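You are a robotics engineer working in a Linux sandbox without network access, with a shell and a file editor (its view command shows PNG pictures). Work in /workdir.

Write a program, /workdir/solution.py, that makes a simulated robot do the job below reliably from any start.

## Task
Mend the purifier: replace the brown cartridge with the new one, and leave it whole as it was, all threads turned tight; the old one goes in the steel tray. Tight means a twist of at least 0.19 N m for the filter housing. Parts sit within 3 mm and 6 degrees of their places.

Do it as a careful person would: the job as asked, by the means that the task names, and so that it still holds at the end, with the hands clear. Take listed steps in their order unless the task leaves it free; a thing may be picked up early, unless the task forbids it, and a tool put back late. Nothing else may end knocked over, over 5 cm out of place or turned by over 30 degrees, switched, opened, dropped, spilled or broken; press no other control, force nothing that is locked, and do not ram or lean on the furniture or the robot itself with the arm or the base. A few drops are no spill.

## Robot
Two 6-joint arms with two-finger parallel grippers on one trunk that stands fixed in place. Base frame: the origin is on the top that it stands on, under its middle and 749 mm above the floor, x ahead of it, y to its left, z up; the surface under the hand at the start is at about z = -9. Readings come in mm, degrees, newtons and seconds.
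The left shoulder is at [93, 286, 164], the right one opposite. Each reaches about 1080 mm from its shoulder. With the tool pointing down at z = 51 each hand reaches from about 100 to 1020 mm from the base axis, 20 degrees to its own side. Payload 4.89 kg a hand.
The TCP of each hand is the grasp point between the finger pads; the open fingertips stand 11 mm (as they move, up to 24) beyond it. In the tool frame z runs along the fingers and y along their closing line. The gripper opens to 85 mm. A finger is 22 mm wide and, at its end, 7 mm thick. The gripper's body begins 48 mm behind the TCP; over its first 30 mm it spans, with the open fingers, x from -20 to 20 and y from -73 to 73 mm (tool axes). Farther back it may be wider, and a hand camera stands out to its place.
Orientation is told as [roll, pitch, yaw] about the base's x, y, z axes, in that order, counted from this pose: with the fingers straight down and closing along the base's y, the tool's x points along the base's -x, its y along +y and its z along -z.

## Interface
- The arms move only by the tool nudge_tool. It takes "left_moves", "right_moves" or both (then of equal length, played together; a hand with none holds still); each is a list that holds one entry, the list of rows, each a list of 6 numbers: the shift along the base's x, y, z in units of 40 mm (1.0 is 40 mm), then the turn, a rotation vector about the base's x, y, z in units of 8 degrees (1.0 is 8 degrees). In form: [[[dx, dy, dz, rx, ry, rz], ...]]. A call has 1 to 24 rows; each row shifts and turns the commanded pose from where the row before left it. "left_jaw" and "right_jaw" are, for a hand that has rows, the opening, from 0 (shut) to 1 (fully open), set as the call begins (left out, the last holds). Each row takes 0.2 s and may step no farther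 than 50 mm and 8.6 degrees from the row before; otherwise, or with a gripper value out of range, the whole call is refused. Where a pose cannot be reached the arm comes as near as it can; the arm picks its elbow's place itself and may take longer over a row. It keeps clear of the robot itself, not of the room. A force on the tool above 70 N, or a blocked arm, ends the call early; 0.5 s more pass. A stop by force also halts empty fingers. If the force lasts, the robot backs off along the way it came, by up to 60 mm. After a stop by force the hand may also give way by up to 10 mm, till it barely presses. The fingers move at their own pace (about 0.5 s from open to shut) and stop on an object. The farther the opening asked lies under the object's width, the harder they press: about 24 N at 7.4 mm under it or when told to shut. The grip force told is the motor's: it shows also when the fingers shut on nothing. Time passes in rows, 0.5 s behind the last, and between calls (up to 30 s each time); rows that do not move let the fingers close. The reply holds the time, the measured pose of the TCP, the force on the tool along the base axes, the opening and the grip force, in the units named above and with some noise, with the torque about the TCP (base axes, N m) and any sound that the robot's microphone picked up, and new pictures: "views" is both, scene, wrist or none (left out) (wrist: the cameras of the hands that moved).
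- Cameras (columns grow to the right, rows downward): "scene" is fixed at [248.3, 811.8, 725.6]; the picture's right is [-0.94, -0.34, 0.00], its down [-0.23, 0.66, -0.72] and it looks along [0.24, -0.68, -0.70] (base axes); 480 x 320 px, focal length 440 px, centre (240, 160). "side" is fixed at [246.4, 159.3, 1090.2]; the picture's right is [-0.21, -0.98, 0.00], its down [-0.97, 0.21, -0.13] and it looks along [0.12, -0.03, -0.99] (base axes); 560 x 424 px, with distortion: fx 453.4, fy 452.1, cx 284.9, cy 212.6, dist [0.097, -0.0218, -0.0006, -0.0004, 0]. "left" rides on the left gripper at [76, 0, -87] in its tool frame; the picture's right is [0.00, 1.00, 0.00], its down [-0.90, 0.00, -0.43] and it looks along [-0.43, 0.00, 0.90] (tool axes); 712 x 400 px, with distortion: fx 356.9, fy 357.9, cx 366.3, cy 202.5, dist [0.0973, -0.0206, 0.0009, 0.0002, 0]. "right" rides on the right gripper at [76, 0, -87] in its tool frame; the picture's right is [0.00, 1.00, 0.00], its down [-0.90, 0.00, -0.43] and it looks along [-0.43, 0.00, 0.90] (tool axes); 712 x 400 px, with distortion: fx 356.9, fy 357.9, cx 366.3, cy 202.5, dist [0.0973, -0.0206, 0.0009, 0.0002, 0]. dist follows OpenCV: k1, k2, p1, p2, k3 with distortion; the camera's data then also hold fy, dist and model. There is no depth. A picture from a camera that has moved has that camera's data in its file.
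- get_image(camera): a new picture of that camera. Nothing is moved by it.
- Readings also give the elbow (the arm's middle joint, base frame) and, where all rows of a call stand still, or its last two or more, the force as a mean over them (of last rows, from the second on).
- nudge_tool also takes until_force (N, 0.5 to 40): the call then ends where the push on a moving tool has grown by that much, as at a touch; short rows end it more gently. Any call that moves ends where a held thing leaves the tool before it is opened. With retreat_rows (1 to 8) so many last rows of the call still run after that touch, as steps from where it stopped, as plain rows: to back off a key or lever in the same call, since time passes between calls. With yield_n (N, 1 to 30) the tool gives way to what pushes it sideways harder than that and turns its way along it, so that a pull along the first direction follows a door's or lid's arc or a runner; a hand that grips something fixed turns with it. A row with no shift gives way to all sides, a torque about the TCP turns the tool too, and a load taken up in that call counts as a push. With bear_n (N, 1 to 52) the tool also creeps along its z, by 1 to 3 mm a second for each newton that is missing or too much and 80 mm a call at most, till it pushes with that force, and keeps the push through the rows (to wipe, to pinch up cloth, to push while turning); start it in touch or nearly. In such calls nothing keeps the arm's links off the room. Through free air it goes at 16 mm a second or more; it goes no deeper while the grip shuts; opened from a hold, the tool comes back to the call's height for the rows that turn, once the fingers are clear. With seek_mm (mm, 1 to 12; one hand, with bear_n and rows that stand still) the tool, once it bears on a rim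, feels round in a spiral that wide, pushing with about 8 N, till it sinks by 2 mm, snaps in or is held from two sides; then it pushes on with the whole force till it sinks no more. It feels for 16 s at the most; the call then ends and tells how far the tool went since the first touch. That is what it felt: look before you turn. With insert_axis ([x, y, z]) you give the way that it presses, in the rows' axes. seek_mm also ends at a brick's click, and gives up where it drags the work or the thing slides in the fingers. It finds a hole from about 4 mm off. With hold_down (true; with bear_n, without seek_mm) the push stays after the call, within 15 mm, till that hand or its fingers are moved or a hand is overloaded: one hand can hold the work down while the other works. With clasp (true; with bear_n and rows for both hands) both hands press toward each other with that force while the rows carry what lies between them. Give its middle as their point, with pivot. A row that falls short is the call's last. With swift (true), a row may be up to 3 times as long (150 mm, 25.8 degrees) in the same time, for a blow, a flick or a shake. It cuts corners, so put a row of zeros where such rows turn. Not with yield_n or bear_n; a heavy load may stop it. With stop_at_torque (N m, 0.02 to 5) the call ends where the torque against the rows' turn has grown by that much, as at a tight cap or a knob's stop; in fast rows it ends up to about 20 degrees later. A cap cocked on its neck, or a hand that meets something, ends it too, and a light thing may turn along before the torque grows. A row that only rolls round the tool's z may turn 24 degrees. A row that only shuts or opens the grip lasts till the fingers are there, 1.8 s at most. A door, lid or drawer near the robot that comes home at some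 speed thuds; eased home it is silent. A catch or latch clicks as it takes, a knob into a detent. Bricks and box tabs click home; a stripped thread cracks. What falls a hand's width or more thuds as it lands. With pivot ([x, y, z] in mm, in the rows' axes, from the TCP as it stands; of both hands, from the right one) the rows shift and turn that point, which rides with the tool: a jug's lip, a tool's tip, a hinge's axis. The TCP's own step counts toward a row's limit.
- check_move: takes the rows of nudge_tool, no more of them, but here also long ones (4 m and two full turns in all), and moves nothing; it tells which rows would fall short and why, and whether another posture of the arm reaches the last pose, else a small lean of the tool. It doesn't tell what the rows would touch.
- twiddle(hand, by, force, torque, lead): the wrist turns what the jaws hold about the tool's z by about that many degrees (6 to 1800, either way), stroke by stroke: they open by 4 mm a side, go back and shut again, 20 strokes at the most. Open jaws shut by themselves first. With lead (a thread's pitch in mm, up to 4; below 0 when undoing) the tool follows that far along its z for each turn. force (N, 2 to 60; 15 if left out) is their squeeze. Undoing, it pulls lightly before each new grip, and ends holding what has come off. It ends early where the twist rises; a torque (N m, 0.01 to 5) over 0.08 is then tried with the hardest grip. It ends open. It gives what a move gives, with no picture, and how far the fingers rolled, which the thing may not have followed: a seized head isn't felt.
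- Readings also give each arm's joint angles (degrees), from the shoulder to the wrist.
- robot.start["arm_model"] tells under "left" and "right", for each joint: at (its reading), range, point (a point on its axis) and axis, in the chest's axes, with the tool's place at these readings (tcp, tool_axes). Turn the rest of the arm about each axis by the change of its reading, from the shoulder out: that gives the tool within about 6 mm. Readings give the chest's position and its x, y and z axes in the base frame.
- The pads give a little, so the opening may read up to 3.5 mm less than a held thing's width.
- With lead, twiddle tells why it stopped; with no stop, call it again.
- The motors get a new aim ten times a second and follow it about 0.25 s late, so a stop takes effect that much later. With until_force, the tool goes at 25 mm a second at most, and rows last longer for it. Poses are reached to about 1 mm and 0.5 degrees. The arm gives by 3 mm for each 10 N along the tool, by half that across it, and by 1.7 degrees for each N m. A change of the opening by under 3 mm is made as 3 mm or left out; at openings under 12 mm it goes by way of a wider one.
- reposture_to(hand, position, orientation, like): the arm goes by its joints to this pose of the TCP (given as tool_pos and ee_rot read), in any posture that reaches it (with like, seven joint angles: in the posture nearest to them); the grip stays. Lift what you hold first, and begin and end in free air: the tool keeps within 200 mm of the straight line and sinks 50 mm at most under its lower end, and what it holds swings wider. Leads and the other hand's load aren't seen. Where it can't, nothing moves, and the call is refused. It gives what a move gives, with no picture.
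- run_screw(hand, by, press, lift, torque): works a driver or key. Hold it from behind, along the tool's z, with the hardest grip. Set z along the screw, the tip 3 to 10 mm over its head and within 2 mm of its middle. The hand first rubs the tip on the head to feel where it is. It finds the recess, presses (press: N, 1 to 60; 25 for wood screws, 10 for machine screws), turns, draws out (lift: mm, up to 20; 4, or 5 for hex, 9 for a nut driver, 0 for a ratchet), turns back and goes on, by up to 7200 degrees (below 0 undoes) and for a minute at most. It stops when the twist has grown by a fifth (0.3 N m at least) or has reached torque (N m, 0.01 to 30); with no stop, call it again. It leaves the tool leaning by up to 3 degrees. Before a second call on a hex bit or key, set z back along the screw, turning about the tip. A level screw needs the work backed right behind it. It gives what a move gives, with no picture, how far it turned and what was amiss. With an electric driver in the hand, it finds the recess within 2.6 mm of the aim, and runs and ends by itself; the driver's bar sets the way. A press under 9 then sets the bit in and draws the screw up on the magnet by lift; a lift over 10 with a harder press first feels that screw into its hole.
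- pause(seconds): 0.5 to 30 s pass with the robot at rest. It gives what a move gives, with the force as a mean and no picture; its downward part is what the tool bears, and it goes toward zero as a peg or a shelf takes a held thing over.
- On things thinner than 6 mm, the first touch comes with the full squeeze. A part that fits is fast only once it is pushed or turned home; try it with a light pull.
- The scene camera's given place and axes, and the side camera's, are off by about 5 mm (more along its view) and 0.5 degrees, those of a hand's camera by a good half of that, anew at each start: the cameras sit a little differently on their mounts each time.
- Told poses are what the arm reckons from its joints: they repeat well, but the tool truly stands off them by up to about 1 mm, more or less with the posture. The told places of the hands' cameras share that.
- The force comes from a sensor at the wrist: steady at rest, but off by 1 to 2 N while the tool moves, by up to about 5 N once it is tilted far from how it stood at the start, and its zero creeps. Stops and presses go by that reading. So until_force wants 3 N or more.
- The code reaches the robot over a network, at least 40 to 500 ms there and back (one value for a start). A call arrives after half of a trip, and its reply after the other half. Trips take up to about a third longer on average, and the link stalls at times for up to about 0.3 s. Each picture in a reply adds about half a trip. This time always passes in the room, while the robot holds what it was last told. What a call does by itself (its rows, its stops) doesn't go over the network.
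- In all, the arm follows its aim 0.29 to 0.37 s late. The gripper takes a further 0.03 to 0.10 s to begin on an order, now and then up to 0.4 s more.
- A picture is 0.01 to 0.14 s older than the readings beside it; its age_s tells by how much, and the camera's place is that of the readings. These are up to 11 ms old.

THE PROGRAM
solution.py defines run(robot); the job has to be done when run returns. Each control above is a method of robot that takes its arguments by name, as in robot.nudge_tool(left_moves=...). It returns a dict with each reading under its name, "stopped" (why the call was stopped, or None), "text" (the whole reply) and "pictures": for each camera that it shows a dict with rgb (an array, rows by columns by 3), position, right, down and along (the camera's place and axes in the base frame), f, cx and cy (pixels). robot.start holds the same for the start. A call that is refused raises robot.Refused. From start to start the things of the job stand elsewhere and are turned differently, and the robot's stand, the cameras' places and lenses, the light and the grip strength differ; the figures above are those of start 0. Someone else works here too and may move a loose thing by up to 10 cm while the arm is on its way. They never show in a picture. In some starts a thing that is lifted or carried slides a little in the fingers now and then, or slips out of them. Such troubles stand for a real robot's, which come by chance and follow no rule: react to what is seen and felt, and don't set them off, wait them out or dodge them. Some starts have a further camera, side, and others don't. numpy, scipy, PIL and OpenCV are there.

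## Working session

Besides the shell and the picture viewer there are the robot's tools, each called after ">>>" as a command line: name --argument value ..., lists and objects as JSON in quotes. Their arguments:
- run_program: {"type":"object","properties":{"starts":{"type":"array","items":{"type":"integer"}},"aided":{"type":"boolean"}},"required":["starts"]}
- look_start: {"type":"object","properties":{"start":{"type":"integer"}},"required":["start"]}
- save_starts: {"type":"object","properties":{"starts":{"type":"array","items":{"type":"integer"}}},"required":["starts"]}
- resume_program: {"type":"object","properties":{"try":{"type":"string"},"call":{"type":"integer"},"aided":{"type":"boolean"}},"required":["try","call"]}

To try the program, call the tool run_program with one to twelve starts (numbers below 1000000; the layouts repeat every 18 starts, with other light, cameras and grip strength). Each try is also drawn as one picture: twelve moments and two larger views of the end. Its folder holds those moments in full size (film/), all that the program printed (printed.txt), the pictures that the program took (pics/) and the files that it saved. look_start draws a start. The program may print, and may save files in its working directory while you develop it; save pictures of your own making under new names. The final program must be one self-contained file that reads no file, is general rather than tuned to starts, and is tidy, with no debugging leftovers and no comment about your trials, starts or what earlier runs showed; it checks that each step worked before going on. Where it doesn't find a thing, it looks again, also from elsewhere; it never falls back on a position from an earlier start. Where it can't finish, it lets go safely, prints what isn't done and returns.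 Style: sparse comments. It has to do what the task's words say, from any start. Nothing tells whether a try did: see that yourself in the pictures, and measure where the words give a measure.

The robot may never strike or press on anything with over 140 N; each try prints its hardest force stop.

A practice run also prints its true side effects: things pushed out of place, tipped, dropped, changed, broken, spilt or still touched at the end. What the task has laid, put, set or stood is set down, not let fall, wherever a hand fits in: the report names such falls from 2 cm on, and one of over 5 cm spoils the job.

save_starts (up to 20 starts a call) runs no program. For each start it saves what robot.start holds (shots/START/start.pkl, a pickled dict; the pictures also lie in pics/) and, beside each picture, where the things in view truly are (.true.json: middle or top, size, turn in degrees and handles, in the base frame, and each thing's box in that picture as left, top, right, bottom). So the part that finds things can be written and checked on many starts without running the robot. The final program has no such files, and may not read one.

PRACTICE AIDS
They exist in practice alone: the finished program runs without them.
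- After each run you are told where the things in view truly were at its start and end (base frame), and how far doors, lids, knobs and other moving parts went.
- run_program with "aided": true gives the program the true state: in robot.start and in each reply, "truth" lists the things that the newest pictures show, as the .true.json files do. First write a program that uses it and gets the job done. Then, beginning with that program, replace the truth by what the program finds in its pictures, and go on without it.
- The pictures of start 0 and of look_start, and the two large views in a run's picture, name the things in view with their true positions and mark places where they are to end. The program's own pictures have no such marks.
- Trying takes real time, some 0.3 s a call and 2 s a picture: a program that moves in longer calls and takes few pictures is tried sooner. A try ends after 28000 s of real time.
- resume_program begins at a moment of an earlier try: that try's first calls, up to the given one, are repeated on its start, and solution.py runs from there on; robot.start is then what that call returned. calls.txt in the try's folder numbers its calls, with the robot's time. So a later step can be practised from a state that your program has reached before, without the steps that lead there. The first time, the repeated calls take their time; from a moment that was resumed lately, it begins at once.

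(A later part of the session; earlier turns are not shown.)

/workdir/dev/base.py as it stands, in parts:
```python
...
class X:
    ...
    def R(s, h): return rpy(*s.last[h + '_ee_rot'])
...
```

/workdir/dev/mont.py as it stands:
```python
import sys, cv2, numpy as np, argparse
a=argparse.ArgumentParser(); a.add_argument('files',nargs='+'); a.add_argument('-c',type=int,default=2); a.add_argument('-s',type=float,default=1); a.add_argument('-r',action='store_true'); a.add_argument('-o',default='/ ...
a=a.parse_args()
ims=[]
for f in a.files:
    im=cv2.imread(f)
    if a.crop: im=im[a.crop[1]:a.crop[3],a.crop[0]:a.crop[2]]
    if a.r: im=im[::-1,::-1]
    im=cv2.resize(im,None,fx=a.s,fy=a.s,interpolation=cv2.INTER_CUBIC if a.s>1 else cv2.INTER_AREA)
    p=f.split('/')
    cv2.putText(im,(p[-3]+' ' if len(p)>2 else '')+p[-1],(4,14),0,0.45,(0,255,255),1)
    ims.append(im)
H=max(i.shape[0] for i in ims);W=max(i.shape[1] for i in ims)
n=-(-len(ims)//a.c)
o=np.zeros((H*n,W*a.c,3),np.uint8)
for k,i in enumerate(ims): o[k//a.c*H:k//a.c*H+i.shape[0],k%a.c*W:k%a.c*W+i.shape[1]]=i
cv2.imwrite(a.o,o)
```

View /tmp/m.png

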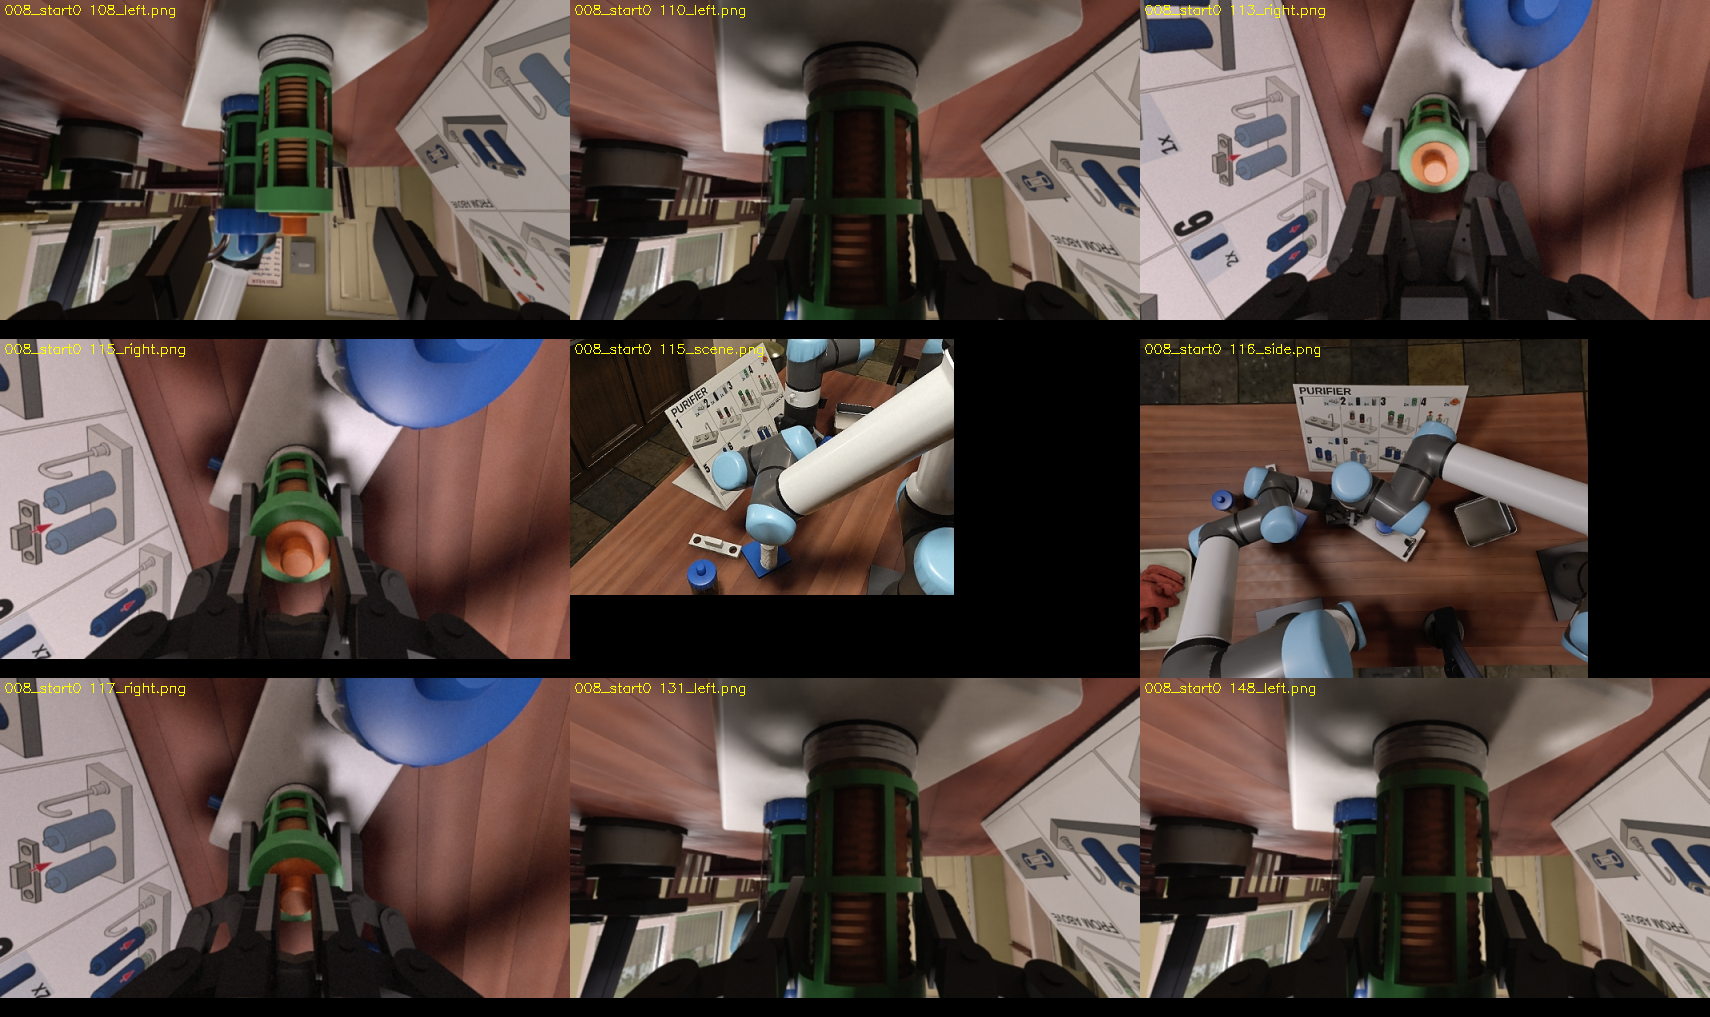

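```bash
mkdir -p /workdir/src && cd /workdir && cat > src/10_geometry.py <<'E'
"""Replace the brown cartridge of the purifier. Units: mm, degrees, N, N m."""
from itertools import product

import cv2
import numpy as np
from scipy.spatial.transform import Rotation

UP = np.array([0.0, 0.0, 1.0])
DOWN = np.diag([-1.0, 1.0, -1.0])


class Trouble(Exception):
    """A step did not work out."""


# ---------------------------------------------------------------- geometry

def turn(vector):
    return Rotation.from_rotvec(vector, degrees=True).as_matrix()


def turn_of(matrix):
    return Rotation.from_matrix(matrix).as_rotvec(degrees=True)


def length(vector):
    return np.linalg.norm(vector, axis=-1)


def heading(vector):
    return np.degrees(np.arctan2(vector[1], vector[0]))


def wrap(angle):
    return (angle + 180) % 360 - 180


class Pose:
    def __init__(self, p=(0, 0, 0), R=np.eye(3)):
        self.p, self.R = np.array(p, float), np.array(R, float)

    def __call__(self, points):
        return np.asarray(points, float) @ self.R.T + self.p

    def __mul__(self, other):
        return Pose(self(other.p), self.R @ other.R)

    def __add__(self, shift):
        return Pose(self.p + shift, self.R)

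    def inverse(self):
        return Pose(-self.R.T @ self.p, self.R.T)

    def back(self, distance):
        return self + -distance * self.R[:, 2]

    def tilt(self):
        return np.degrees(np.arccos(np.clip(self.R[2, 2], -1, 1)))


def level(p, yaw=0.0):
    return Pose(p, turn(yaw * UP))


def tool(p, yaw=0.0, pitch=0.0):
    """A negative pitch points the fingers towards yaw, with the camera below them."""
    return Pose(p, turn(yaw * UP) @ turn([0, pitch, 0]) @ DOWN)


def line(a, b, step=45.0):
    spin = turn_of(b.R @ a.R.T)
    n = int(max(1, np.ceil(length(b.p - a.p) / step), np.ceil(length(spin) / 8)))
    return [Pose(a.p + (b.p - a.p) * t, turn(spin * t) @ a.R) for t in np.arange(1, n + 1) / n]

E
cat > src/30_arm.py <<'E'

# ---------------------------------------------------------------- the arms

def finger_reach(opening):
    """How far the fingertips stand beyond the TCP."""
    return np.sqrt(57.15 ** 2 - (opening / 2 - 5.4) ** 2) - 32.8


def beads(a, b, radius):
    t = np.linspace(0, 1, int(length(np.subtract(b, a)) / radius * 1.5) + 2)[:, None]
    return np.c_[np.multiply(a, 1 - t) + np.multiply(b, t), np.full(len(t), radius)]


def hand_beads(opening):
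    tip, y = finger_reach(opening), opening / 2
    side = np.array([[6, y + 3, tip - 5, 5.5], [-6, y + 3, tip - 5, 5.5], [0, y + 5, tip - 20, 12],
                     [0, y + 12, tip - 40, 17], [0, y / 2 + 31, -56, 22], [0, 26, -82, 27],
                     [80, 14, -99, 26]])
    middle = np.array([[0, 0, -76, 30], [52, 0, -108, 20], [0, 0, -115, 42], [0, 0, -150, 45],
                       [0, 0, -195, 45]])
    return np.r_[side, side * [1, -1, 1, 1], middle]


def placed(pose, spheres):
    return np.c_[pose(spheres[:, :3]), spheres[:, 3]]


def bead_gap(a, b):
    return (length(a[:, None, :3] - b[:, :3]) - a[:, None, 3] - b[:, 3]).min()


class Arm:
    """Kinematics of one arm; the right one is the mirror image of the left."""
    UPPER, FORE, OFFSET, WRIST, TOOL = 425.0, 392.0, 134.0, 100.0, 242.0

    def __init__(self, name, start):
        model = start["arm_model"][name]
        self.mirror = np.array([1, 1 if name == "left" else -1, 1])
        self.root = (np.add(model["point"][0], start["chest position"])) * self.mirror
        self.limits = np.delete(np.array(model["range"]), 2, axis=0) + [4, -4]

    def mirrored(self, pose):
        return Pose(pose.p * self.mirror, pose.R * np.outer(self.mirror, self.mirror))

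    def chain(self, joints):
        q = np.radians(joints)
        a = np.array([np.cos(q[0]), -np.sin(q[0]), 0])
        n = np.array([-a[1], a[0], 0])
        slope = q[1] + q[2] - q[3]
        elbow = self.root + self.UPPER * (np.sin(q[1]) * a + np.cos(q[1]) * UP)
        wrist = elbow + self.FORE * (np.sin(q[1] + q[2]) * a + np.cos(q[1] + q[2]) * UP)
        u = np.cos(slope) * a - np.sin(slope) * UP
        w = -np.sin(slope) * a - np.cos(slope) * UP
        z = np.sin(q[4]) * w - np.cos(q[4]) * n
        v = np.sin(q[4]) * n + np.cos(q[4]) * w
        x, y = -np.cos(q[5]) * u - np.sin(q[5]) * v, np.cos(q[5]) * v - np.sin(q[5]) * u
        flange = wrist - self.OFFSET * n + self.WRIST * u
        return n, u, elbow, wrist, flange, Pose(flange + self.TOOL * z, np.c_[x, y, z])

    def pose(self, joints):
        return self.mirrored(self.chain(joints)[-1])

    def joints(self, pose):
        pose = self.mirrored(pose)
        x, y, z = pose.R.T
        flange = pose.p - self.TOOL * z - self.root
        if length(flange[:2]) < self.OFFSET + 25:
            return None
        swing = np.arctan2(flange[1], flange[0]) + np.arcsin(self.OFFSET / length(flange[:2]))
        a = np.array([np.cos(swing), np.sin(swing), 0])
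        bend = np.arccos(np.clip(z[0] * a[1] - z[1] * a[0], -1, 1))
        slope = np.arctan2(-z @ a, -z[2])
        u = np.cos(slope) * a - np.sin(slope) * UP
        wrist = flange - self.WRIST * u
        cosine = ((wrist @ a) ** 2 + wrist[2] ** 2 - self.UPPER ** 2 - self.FORE ** 2) / (
            2 * self.UPPER * self.FORE)
        if abs(cosine) > 0.97 or np.sin(bend) < 0.35:
            return None
        elbow = np.arccos(cosine)
        lift = np.arctan2(wrist @ a, wrist[2]) - np.arctan2(
            self.FORE * np.sin(elbow), self.UPPER + self.FORE * cosine)
        q = np.degrees([-swing, lift, elbow, lift + elbow - slope, bend, np.arctan2(-y @ u, -x @ u)])
        return q if np.all((q > self.limits[:, 0]) & (q < self.limits[:, 1])) else None

    def links(self, joints):
        """Spheres round the foot and upper arm, and round the forearm and wrist."""
        n, u, elbow, wrist, flange, pose = self.chain(joints)
        root = self.root
        inner = np.r_[beads(root - 150 * UP, root - 90 * UP, 76), beads(root - 50 * UP, root, 62),
                      beads(root - 40 * n, root - 158 * n, 60),
                      beads(root - 138 * n, elbow - 138 * n, 52)]
        outer = np.r_[beads(elbow - 150 * n, elbow - 20 * n, 60),
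                      beads(elbow - 7 * n, wrist - 7 * n, 42),
                      beads(wrist + 13 * n, wrist - 134 * n, 42),
                      beads(flange - 120 * u, flange - 20 * pose.R[:, 2], 42)]
        return inner * np.r_[self.mirror, 1], outer * np.r_[self.mirror, 1]

E
cat > /tmp/t1.py <<'E'
exec(open('/workdir/src/10_geometry.py').read()+open('/workdir/src/30_arm.py').read())
import pickle
def proj(c,P):
    d=(np.atleast_2d(P)-c['position'])@np.c_[c['right'],c['down'],c['along']]
    x=d[:,:2]/d[:,2:]; r2=(x**2).sum(1,keepdims=True); k=c.get('dist',[0,0])
    return x*(1+k[0]*r2+k[1]*r2**2)*c['f']+[c['cx'],c['cy']], d[:,2]
out=[]
for i,cam in [(10,'scene'),(11,'scene'),(1,'side'),(6,'side'),(2,'side'),(15,'scene')]:
    s=pickle.load(open(f'/workdir/shots/{i}/start.pkl','rb'))
    c=s['pictures'][cam]; S=1.6
    im=cv2.resize(c['rgb'][:,:,::-1],None,fx=S,fy=S,interpolation=cv2.INTER_CUBIC)
    im=(255*(im/255.)**0.6).astype(np.uint8)
    for h in ('left','right'):
        a=Arm(h,s); q=np.delete(s[h+'_joint angles'],2)
        P=Pose(s[h+'_tool_pos'],Rotation.from_euler('xyz',s[h+'_ee_rot'],degrees=True).as_matrix()@DOWN)
        print(i,h,np.round(a.pose(q).p-P.p,1),np.round(turn_of(a.pose(q).R@P.R.T),1),np.round(a.joints(P)-q,1))
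        B=np.r_[np.vstack(a.links(q))[::1],placed(P,hand_beads(85)), beads((0,0,0),(0,0,80),60), beads((0,0,100),(-100,0,900),25)]
        px,z=proj(c,B[:,:3])
        for p,d,r in zip(px,z,B[:,3]):
            if d>100 and abs(p).max()<2000: cv2.circle(im,tuple((p*S).astype(int)),int(r/d*c['f']*S),(0,255,0),1)
    out.append(cv2.copyMakeBorder(im,0,680-im.shape[0],0,900-im.shape[1],0))
cv2.imwrite('/tmp/m.png',np.vstack([np.hstack(out[k:k+2]) for k in (0,2,4)]))
a=Arm('left',s)
print(a.joints(Pose([390.0, 269.7, 181.3],Rotation.from_euler('xyz',[-0.3,-40,-89.7],degrees=True).as_matrix()@DOWN)),'[-24.8, -20.5, 134.9, 94.8, 54.4, -121.0]')
E
python3 /tmp/t1.py
```

```text
10 left [-0.1  0.   0.1] [-0.  0.  0.] [0. 0. 0. 0. 0. 0.]
10 right [0.2 0.3 0.3] [ 0.  -0.1  0.1] [-0.   0.   0.  -0.1  0.   0.1]
11 left [-0.1  0.3  0.1] [-0.  0.  0.] [0. 0. 0. 0. 0. 0.]
11 right [ 0.5 -0.4  0.3] [-0.  -0.1 -0. ] [ 0.   0.  -0.  -0.1 -0.   0. ]
1 left [-0.3  0.8 -0.3] [0.  0.1 0.1] [ 0.1 -0.   0.   0.  -0.1 -0. ]
1 right [-0.   0.3 -0.6] [-0.  0.  0.] [-0.  -0.1  0.  -0.  -0.  -0. ]
6 left [ 0.2 -0.   1. ] [-0.  -0.1 -0.1] [-0.   0.   0.1  0.   0.   0.1]
6 right [-0.1 -0.2  0.4] [-0.  -0.  -0.1] [ 0.   0.   0.   0.1 -0.  -0.1]
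2 left [0.  0.2 0.4] [ 0.1 -0.  -0. ] [-0.  -0.   0.1  0.  -0.1 -0. ]
2 right [-0.1  0.2  0.1] [-0. -0.  0.] [-0. -0.  0.  0. -0. -0.]
15 left [-0.7  0.1 -0.3] [-0.  0.  0.] [-0.   0.1 -0.1 -0.1  0.  -0. ]
15 right [-0.2  0.6  0.4] [-0.  -0.1  0.1] [-0.1  0.   0.  -0.1 -0.   0. ]
[ -24.84941282  -20.51612812  134.89769477   94.84461212   54.37354873
 -120.99129486] [-24.8, -20.5, 134.9, 94.8, 54.4, -121.0]
```

View /tmp/m.png

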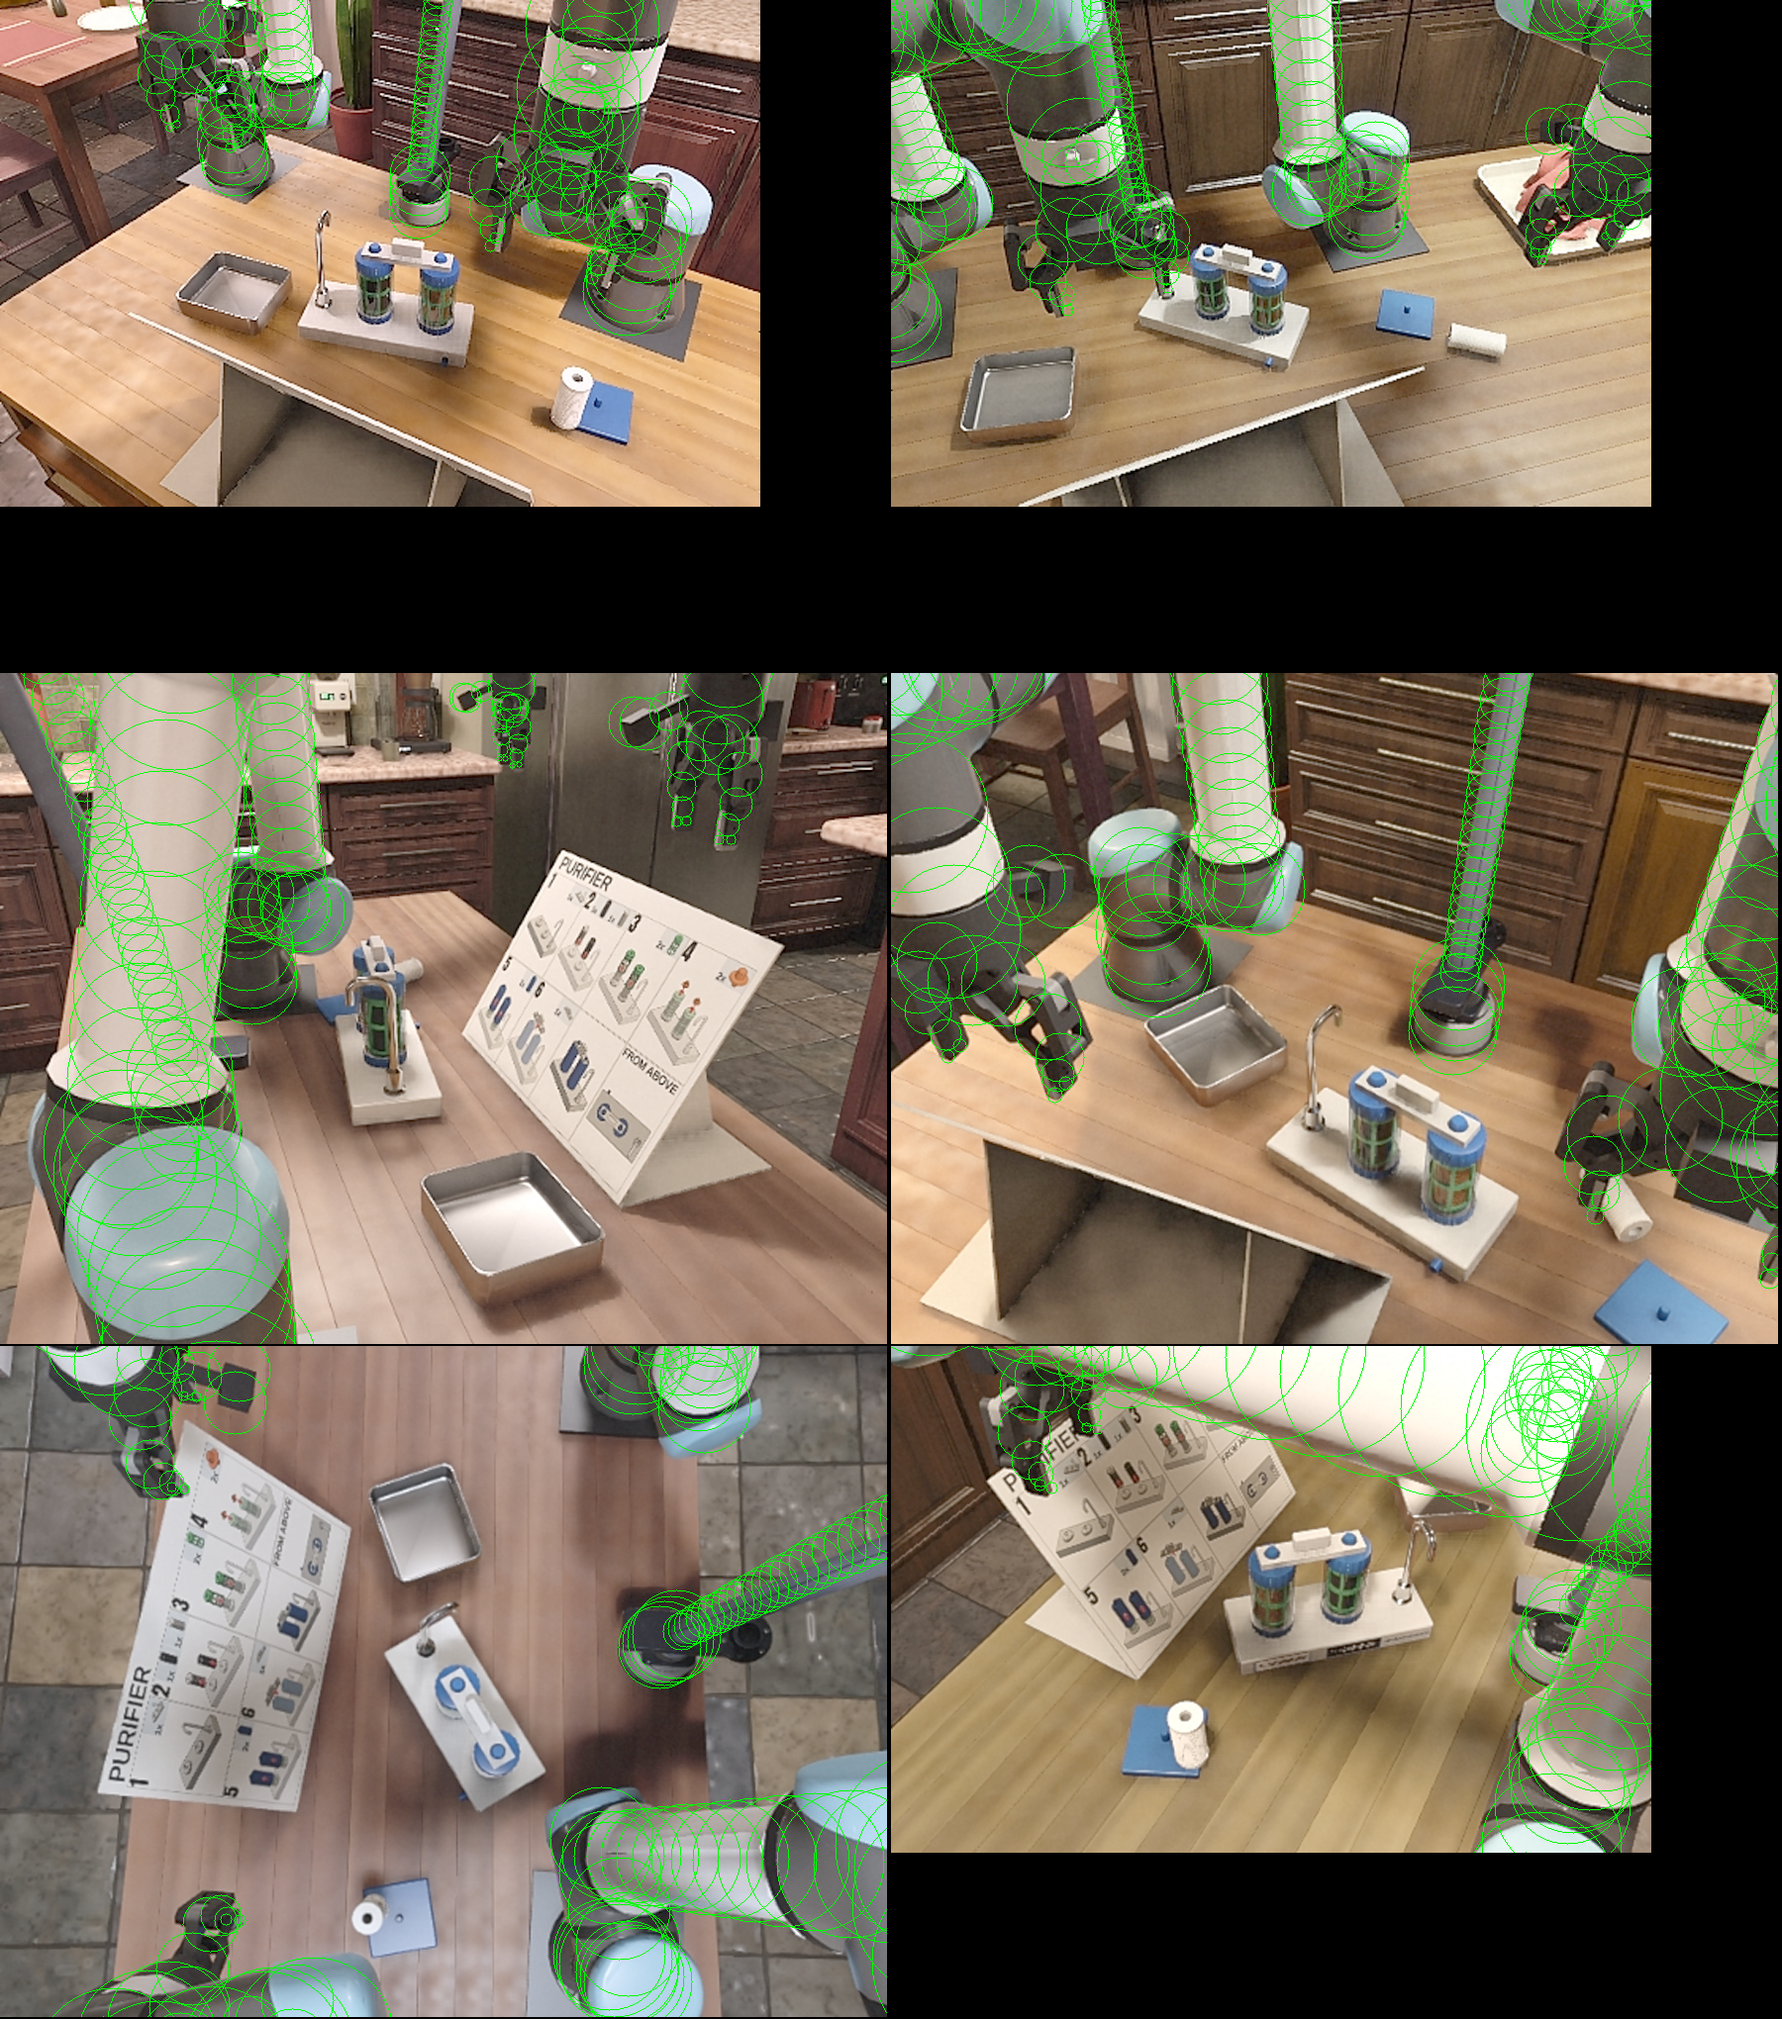

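```bash
cd /workdir && cat > src/20_things.py <<'E'

# ---------------------------------------------------------------- the things

class Part:
    """An upright prism with rounded corners; a single half width makes it a cylinder."""

    def __init__(self, colour, half, low, high, corner=None, at=(0, 0), bevel=0.0):
        self.colour = colour
        self.half = np.r_[np.broadcast_to(half, 2), (high - low) / 2]
        self.corner = self.half[0] if corner is None else corner
        self.centre = np.r_[at, (high + low) / 2]
        angle = np.radians(np.arange(3.75, 360, 7.5))
        out = np.c_[np.cos(angle), np.sin(angle)]
        core = np.sign(out) * (self.half[:2] - self.corner) + at
        rings = {(self.corner, low), (self.corner, high - bevel), (self.corner - bevel, high)}
        self.points = np.vstack([np.c_[core + r * out, np.full(len(out), z)] for r, z in sorted(rings)])


SPAN = 95.0
SOCKET_Z, HOUSING_Z, CAGE_Z, STOPPER_Z, BAR_Z = 43.4, 31.7, 48.3, 129.4, 148.0
CARTRIDGE_HEIGHT, CAGE_HEIGHT, CAP_HEIGHT = 83.0, 81.0, 116.0


def housing_parts(at=(0, 0), z=0.0):
    return [Part("blue", 28, z, z + 11, at=at), Part(None, 27, z + 11, z + 94, at=at),
            Part("blue", 28, z + 94, z + CAP_HEIGHT, at=at),
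            Part("blue", 10, z + CAP_HEIGHT + 8, z + 133, at=at, bevel=3)]


SHAPES = {
    "purifier": [Part("white", (130, 55), 0, 30, corner=4, at=(75, 0)), Part(None, 24, 30, SOCKET_Z),
                 Part(None, (12, 42), 30, 186, corner=12, at=(178, -28)),
                 *housing_parts((SPAN, 0), HOUSING_Z)],
    "housing": housing_parts(),
    "bar": [Part("white", (64, 15), 0, 10, corner=0.5), Part("white", (22, 7), 10, 32, corner=3)],
    "cage": [Part("green", 23, 0, 5), Part(None, 22.5, 5, 68), Part("green", 23, 68, CAGE_HEIGHT)],
    "stopper": [Part("orange", 15, 0, 3), Part("orange", 7.5, 3, 13)],
    "old": [Part(None, 19, 0, CARTRIDGE_HEIGHT)],
    "new": [Part("white", 19, 0, CARTRIDGE_HEIGHT)],
    "stand": [Part("blue", 45, 0, 12, corner=3), Part("blue", 6, 12, 26)],
    "tray": [Part("steel", (75, 65), 0, 40, corner=14)],
    "leaflet": [Part("white", (210, 2), 0, 297, corner=0.5)],
}


class Thing:
    def __init__(self, name, pose):
        self.name, self.pose, self.parts = name, pose, SHAPES[name]

    def beads(self):
        """Spheres that fill the thing, in its own frame."""
        spheres = []
        for part in self.parts:
            radius = np.sort(part.half)[1]
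            along = np.eye(3)[np.argmax(part.half)] * max(part.half.max() - 0.6 * radius, 0)
            spheres.append(beads(part.centre - along, part.centre + along, radius))
        return np.vstack(spheres)


class Obstacles:
    def __init__(self, things):
        pairs = [(thing.pose, part) for thing in things for part in thing.parts]
        self.centre = np.array([pose(part.centre) for pose, part in pairs]).reshape(-1, 1, 3)
        self.axes = np.array([pose.R for pose, _ in pairs]).reshape(-1, 3, 3)
        self.half = np.array([part.half for _, part in pairs]).reshape(-1, 1, 3)
        self.corner = np.array([part.corner for _, part in pairs]).reshape(-1, 1)

    def gaps(self, spheres):
        d = np.abs((spheres[:, :3] - self.centre) @ self.axes) - self.half
        flat = length(np.maximum(d[..., :2] + self.corner[..., None], 0)) - self.corner
        distance = np.hypot(np.maximum(flat, 0), np.maximum(d[..., 2], 0))
        return distance.min(axis=0, initial=1e3) - spheres[:, 3]

E
sed -i 's/beads(root - 50 \* UP, root, 62)/beads(root - 50 * UP, root + 15 * UP, 62)/; s/\[80, 14, -99, 26\]/[80, 8, -97, 28]/' src/30_arm.py
cat > src/50_rig.py <<'E'

# ---------------------------------------------------------------- moving

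POLE = np.r_[beads((0, 0, 0), (0, 0, 80), 60), beads((0, 0, 100), (-170, 0, 900), 40)]
OPEN = 85.0


class Hand:
    def __init__(self, rig, name):
        self.rig, self.name, self.arm = rig, name, Arm(name, rig.reply)
        self.aim = self.pose
        self.load = {}

    def read(self, key):
        return np.array(self.rig.reply[f"{self.name}_{key}"], float)

    @property
    def pose(self):
        angles = Rotation.from_euler("xyz", self.read("ee_rot"), degrees=True)
        return Pose(self.read("tool_pos"), angles.as_matrix() @ DOWN)

    @property
    def joints(self):
        return np.delete(self.read("joint angles"), 2)

    @property
    def opening(self):
        return float(self.read("opening"))

    @property
    def other(self):
        return self.rig.right if self is self.rig.left else self.rig.left

    def body(self):
        return np.vstack([*self.arm.links(self.joints), placed(self.pose, hand_beads(self.opening))])

    def follow(self, poses, jaw=None, **options):
        """Moves through the poses; false if the move was stopped."""
        poses = list(poses)
        if jaw is not None:
            options[self.name + "_jaw"] = float(np.clip(jaw / OPEN, 0, 1))
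        while poses:
            stretch, poses = [self.aim] + poses[:24], poses[24:]
            rows = [np.r_[(b.p - a.p) / 40, turn_of(b.R @ a.R.T) / 8].tolist()
                    for a, b in zip(stretch, stretch[1:])]
            self.rig.reply = self.rig.robot.nudge_tool(**{self.name + "_moves": [rows]}, **options)
            stopped = self.rig.reply["stopped"]
            self.aim = self.pose if stopped else stretch[-1]
            for name, offset in self.load.items():
                self.rig.things[name].pose = self.pose * offset
            if stopped:
                return False
        return True

    def move(self, goal, step=45.0, **options):
        return self.follow(line(self.aim, goal, step), **options)

    def jaw(self, opening):
        return self.follow([self.aim], jaw=opening)

    def room(self, opening=None, ignore=(), load=None):
        """A function that tells how much free room the arm would have at a pose."""
        rig, load = self.rig, self.load if load is None else load
        obstacles = Obstacles([t for n, t in rig.things.items() if n not in ignore and n not in load])
        gripper = hand_beads(self.opening if opening is None else opening)
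        carried = np.vstack([gripper] + [placed(at, rig.things[n].beads()) for n, at in load.items()])
        fixed = np.r_[POLE, self.other.body()]

        def gap(pose):
            joints = self.arm.joints(pose)
            if joints is None:
                return -1e3
            inner, outer = self.arm.links(joints)
            hand = placed(pose, carried)
            moving = np.r_[hand[:len(gripper)], outer]
            if (moving[:, 2] - moving[:, 3]).min() < rig.table + 1:
                return -1e2
            return min(obstacles.gaps(np.r_[inner, outer, hand]).min(), bead_gap(hand, inner) - 5,
                       bead_gap(np.r_[inner, outer, hand], fixed))
        return gap

    def route(self, goal, opening=None, ignore=(), origin=None):
        """Up, across and down to the goal, no higher than it takes to stay clear."""
        origin = origin or self.aim
        gap = self.room(max(opening or 0, self.opening), ignore)
        at_origin, at_goal = gap(origin), gap(goal)
        if at_goal < 1:
            return None
        for rise in (0, 40, 80, 120, 170, 230, 300):
            height = max(origin.p[2], goal.p[2]) + rise
            a, b = origin + (height - origin.p[2]) * UP, goal + (height - goal.p[2]) * UP
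            qa, qb = self.arm.joints(a), self.arm.joints(b)
            if qa is None or qb is None:
                continue
            n = int(max(np.abs(qb - qa).max() / 5, length(b.p - a.p) / 20)) + 1
            across = [self.arm.pose(qa + (qb - qa) * i / n) for i in range(1, n)] + [b]
            legs = [(across, min(20, max(at_origin, 3) - 1, at_goal - 1) if rise else 20),
                    (line(origin, a, 20), min(8, at_origin - 2)), (line(b, goal, 20), min(8, at_goal - 1))]
            legs[0] = (across, min(20, gap(a + 80 * UP) - 1, gap(b + 80 * UP) - 1))
            if legs[0][1] > 0 and all(gap(pose) >= need for leg, need in legs for pose in leg):
                return thinned([origin] + line(origin, a, 20) + across + line(b, goal, 20))
        return None

    def go(self, goal, jaw=None, ignore=()):
        path = self.route(goal, jaw, ignore)
        if path is None:
            raise Trouble(f"the {self.name} hand has no free way to {goal.p.round()}")
        if not self.follow(path, jaw) or length(self.pose.p - goal.p) > 4:
            self.aim = self.pose
            raise Trouble(f"the {self.name} hand was stopped: {self.rig.reply['stopped']}")


def thinned(path):
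    """Drops the first pose and all that a row can step over."""
    kept = [path[0]]
    for pose, following in zip(path[1:], path[2:]):
        if length(following.p - kept[-1].p) > 45 or length(turn_of(following.R @ kept[-1].R.T)) > 8.3:
            kept += line(kept[-1], pose)
    return kept[1:] + line(kept[-1], path[-1])


class Rig:
    def __init__(self, robot):
        self.robot, self.reply = robot, robot.start
        self.things, self.table = {}, -5.0
        self.left, self.right = Hand(self, "left"), Hand(self, "right")

E
cat > dev/collect.py <<'E'

import pickle, sys, glob, json
def run(robot):
    sys.stdout=open('log.txt','w',buffering=1)
    rig=Rig(robot); L,R=rig.left,rig.right
    T={}; data=[]
    def note(r):
        for t in r.get('truth',[]): T[t['name']]=t
    note(robot.start)
    def shot(h,tag):
        r=robot.get_image(camera=h.name); note(r)
        data.append(dict(tag=tag,hand=h.name,pic=r['pictures'][h.name],reply={k:v for k,v in rig.reply.items() if k!='pictures'}))
        print(tag,(h.pose.p-h.aim.p).round(1),turn_of(h.pose.R@h.aim.R.T).round(1),h.joints)
    for h in (L,R): h.move(h.aim+(400-h.aim.p[2])*UP)
    R.go(tool((380,-300,400),0,20)); shot(R,'survey')
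    L.go(tool((380,130,400),0,20)); shot(L,'survey')
    L.go(tool((400,400,400),0,25)); shot(L,'survey')
    L.go(tool((560,400,400),0,20)); shot(L,'survey')
    b=T['brown cartridge']; pb=T['purifier base']; z=pb['foot_top_z'][0]; rig.table=z
    P=level(b['centre'][:2]+[z],pb['yaw'])
    th=rig.things
    th['purifier']=Thing('purifier',P); th['housing']=Thing('housing',P+HOUSING_Z*UP); th['bar']=Thing('bar',P*Pose((47.5,0,BAR_Z)))
    l=T['purifier leaflet']; th['leaflet']=Thing('leaflet',level(l['centre'][:2]+[z],l['yaw'])*Pose((0,-95,0),turn([-27.5,0,0])))
    c=P((47.5,0,0))
    L.go(tool(c+[0,0,250],pb['yaw']+90,15)); shot(L,'cal')
    for q in (-120,0,120):
        g=tool(c+[0,0,235]); g=tool(g.p,q-L.arm.joints(g)[5])
        try: L.go(g); shot(L,'cal')
        except Trouble as e: print(e)
    n=T['new cartridge']['centre']
    for yaw in (0,90):
        try: L.go(tool((n[0],n[1],z+200),yaw)); shot(L,'new')
        except Trouble as e: print(e)
    n=T['scrap']['top']
    for yaw in (0,-90,-160):
        try: R.go(tool((n[0],n[1],z+230),yaw)); shot(R,'tray'); break
        except Trouble as e: print(e)
    pickle.dump(dict(views=data,truth=T,start={k:v for k,v in robot.start.items() if k!='pictures'}),open('data.pkl','wb'))
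E
cat src/10* src/20* src/30* src/50* dev/collect.py > solution.py
```

```text
(no output)
```

>>> run_program --starts '[18,35]' --aided true

```text
start 18: the program ran to its end; ended at 53 s after 25 calls; force stops 0; side effects: none; picture: runs/009_start18/film.png
truly, at the start (base frame, mm): purifier base middle [337.0, 112.0, 84.0], turned -135.0 degrees; new cartridge middle [382.0, 400.0, 45.0], turned 5.0 degrees; carbon block middle [322.0, 98.0, 76.0], turned -135.0 degrees; guard cage middle [390.0, 165.0, 80.0], turned -135.0 degrees; guard cage middle [322.0, 98.0, 80.0], turned -135.0 degrees; locking bar middle [356.0, 131.0, 155.0], turned -135.0 degrees; filter housing middle [390.0, 165.0, 90.0], turned -135.0 degrees; filter housing middle [322.0, 98.0, 90.0], turned -135.0 degrees; brown cartridge middle [390.0, 165.0, 76.0], turned -135.0 degrees; scrap top [281.0, -192.0, -5.0], turned -83.0 degrees; purifier leaflet middle [586.0, 60.0, 124.0], turned -103.0 degrees; peg stand middle [398.0, 379.0, 4.0], turned -130.0 degrees; steel tray middle [281.0, -192.0, 11.0], turned -83.0 degrees
truly, at the end (base frame, mm): purifier base middle [337.0, 112.0, 84.0], turned -135.0 degrees; new cartridge middle [382.0, 400.0, 45.0], turned 5.0 degrees; carbon block middle [322.0, 98.0, 76.0], turned -135.0 degrees; guard cage middle [390.0, 165.0, 80.0], turned -135.0 degrees; guard cage middle [322.0, 98.0, 80.0], turned -135.0 degrees; locking bar middle [356.0, 131.0, 155.0], turned -135.0 degrees; filter housing middle [390.0, 165.0, 90.0], turned -135.0 degrees; filter housing middle [322.0, 98.0, 90.0], turned -135.0 degrees; brown cartridge middle [390.0, 165.0, 76.0], turned -135.0 degrees; scrap top [281.0, -192.0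, -5.0], turned -83.0 degrees; peg stand middle [398.0, 379.0, 4.0], turned -130.0 degrees; steel tray middle [281.0, -192.0, 11.0], turned -83.0 degrees; purifier leaflet middle [586.0, 60.0, 124.0], turned -103.0 degrees

start 35: the program ran to its end; ended at 42 s after 23 calls; force stops 0; side effects: none; picture: runs/009_start35/film.png
truly, at the start (base frame, mm): purifier base middle [264.0, 209.0, 93.0], turned -80.0 degrees; new cartridge middle [215.0, 534.0, 18.0], turned -125.0 degrees; carbon block middle [268.0, 190.0, 85.0], turned -80.0 degrees; guard cage middle [252.0, 283.0, 89.0], turned -80.0 degrees; guard cage middle [268.0, 190.0, 89.0], turned -80.0 degrees; locking bar middle [260.0, 236.0, 164.0], turned -80.0 degrees; filter housing middle [252.0, 283.0, 98.0], turned -80.0 degrees; filter housing middle [268.0, 190.0, 98.0], turned -80.0 degrees; brown cartridge middle [252.0, 283.0, 85.0], turned -80.0 degrees; scrap top [286.0, -119.0, 4.0], turned -119.0 degrees; purifier leaflet middle [586.0, 74.0, 132.0], turned -81.0 degrees; peg stand middle [321.0, 447.0, 13.0], turned -88.0 degrees; steel tray middle [286.0, -119.0, 20.0], turned -119.0 degrees
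truly, at the end (base frame, mm): purifier base middle [264.0, 209.0, 93.0], turned -80.0 degrees; new cartridge middle [215.0, 534.0, 18.0], turned -125.0 degrees; carbon block middle [268.0, 190.0, 85.0], turned -80.0 degrees; guard cage middle [252.0, 283.0, 89.0], turned -80.0 degrees; guard cage middle [268.0, 190.0, 89.0], turned -80.0 degrees; locking bar middle [260.0, 236.0, 164.0], turned -80.0 degrees; filter housing middle [252.0, 283.0, 98.0], turned -80.0 degrees; filter housing middle [268.0, 190.0, 98.0], turned -80.0 degrees; brown cartridge middle [252.0, 283.0, 85.0], turned -80.0 degrees; scrap top [286.0, -119.0, 4.0], turned -119.0 degrees; steel tray middle [286.0, -119.0, 20.0], turned -119.0 degrees; peg stand middle [321.0, 447.0, 13.0], turned -88.0 degrees; purifier leaflet middle [586.0, 74.0, 132.0], turned -81.0 degrees
```

```bash
cd /workdir; for d in $(ls -d runs/* | tail -2); do cat $d/log.txt | cut -c1-250; done; python3 dev/mont.py $(ls $d/pics/*.png | tail -n +5) -c 3 -s 0.8 -r
```

```text
survey [-0.2 -0.2  0.3] [ 0.1 -0.2  0.1] [ -2.1 -10.9  89.1  58.3  90.6  -2.1]
survey [-0.3  0.1  0. ] [-0.  -0.1  0. ] [20.1 -0.4 79.9 60.8 83.3 19. ]
survey [-0.4  0.1 -0.7] [-0.4  0.1  0.2] [-15.3  -7.3  86.4  54.7  96.  -13.9]
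survey [0.2 0.3 0.4] [ 0.2  0.1 -0.1] [-11.3  12.3  65.6  58.2  94.  -10.6]
cal [-0.4  0.3 -0.4] [ 0.2  0.1 -0. ] [ 28.1  -2.9 106.   88.6  94.4 -16.4]
cal [-0.1  0.4 -0.1] [0.4 0.  0. ] [  25.5  -11.3  118.   106.5   90.3 -119.8]
cal [ 0.3  0.6 -0.4] [ 0.4  0.1 -0.1] [ 25.4 -11.3 118.  106.6  90.3   0. ]
cal [-0.   0.7 -0.3] [-0.1 -0.  -0.2] [ 25.2 -11.5 118.2 106.8  89.9 119.7]
new [ 0.2  0.2 -0.4] [-0.3  0.1  0. ] [-21.3 -25.1 132.3 107.   89.7 -21.3]
new [ 0.2  0.  -0.9] [-0.1 -0.2  0. ] [-21.1 -25.3 132.5 107.4  89.9  68.9]
tray [-0.3 -0.4 -0.1] [-0.2  0.1 -0.2] [ 21.  -27.5 128.9 101.3  90.1  21.2]
survey [ 0.1 -0.2  0.2] [ 0.1 -0.1 -0.1] [ -2.1 -10.8  89.   58.2  90.6  -1.9]
survey [-0.1 -0.3 -0.1] [ 0.2 -0.1  0. ] [20.2 -0.3 79.9 60.8 83.4 19.2]
survey [ 0.2  0.5 -0.1] [-0.2 -0.3  0.2] [-15.3  -7.5  86.4  55.   96.1 -13.9]
survey [ 0.3  0.  -0.4] [ 0.2  0.1 -0.1] [-11.2  12.3  65.7  58.3  94.  -10.6]
cal [-0.   0.2 -0.5] [ 0.2  0.2 -0.3] [  8.3 -28.5 122.8  79.8  85.5  17.5]
cal [0.1 0.1 0.1] [ 0.1 -0.1 -0.2] [  13.1  -36.8  130.8   94.1   90.1 -120.1]
cal [-0.1  0.2 -0.3] [ 0.1 -0.  -0.1] [ 1.310e+01 -3.670e+01  1.308e+02  9.410e+01  9.010e+01  1.000e-01]
cal [-0.2  0.2 -0.3] [-0.2  0.2 -0. ] [ 12.8 -36.8 130.8  93.8  89.8 119.8]
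the left hand has no free way to [215. 534. 200.]
the left hand has no free way to [215. 534. 200.]
tray [ 0.2 -0.1 -0.2] [ 0.1  0.1 -0.1] [ 32.1 -17.5 121.9 104.3  89.9  32.3]
```

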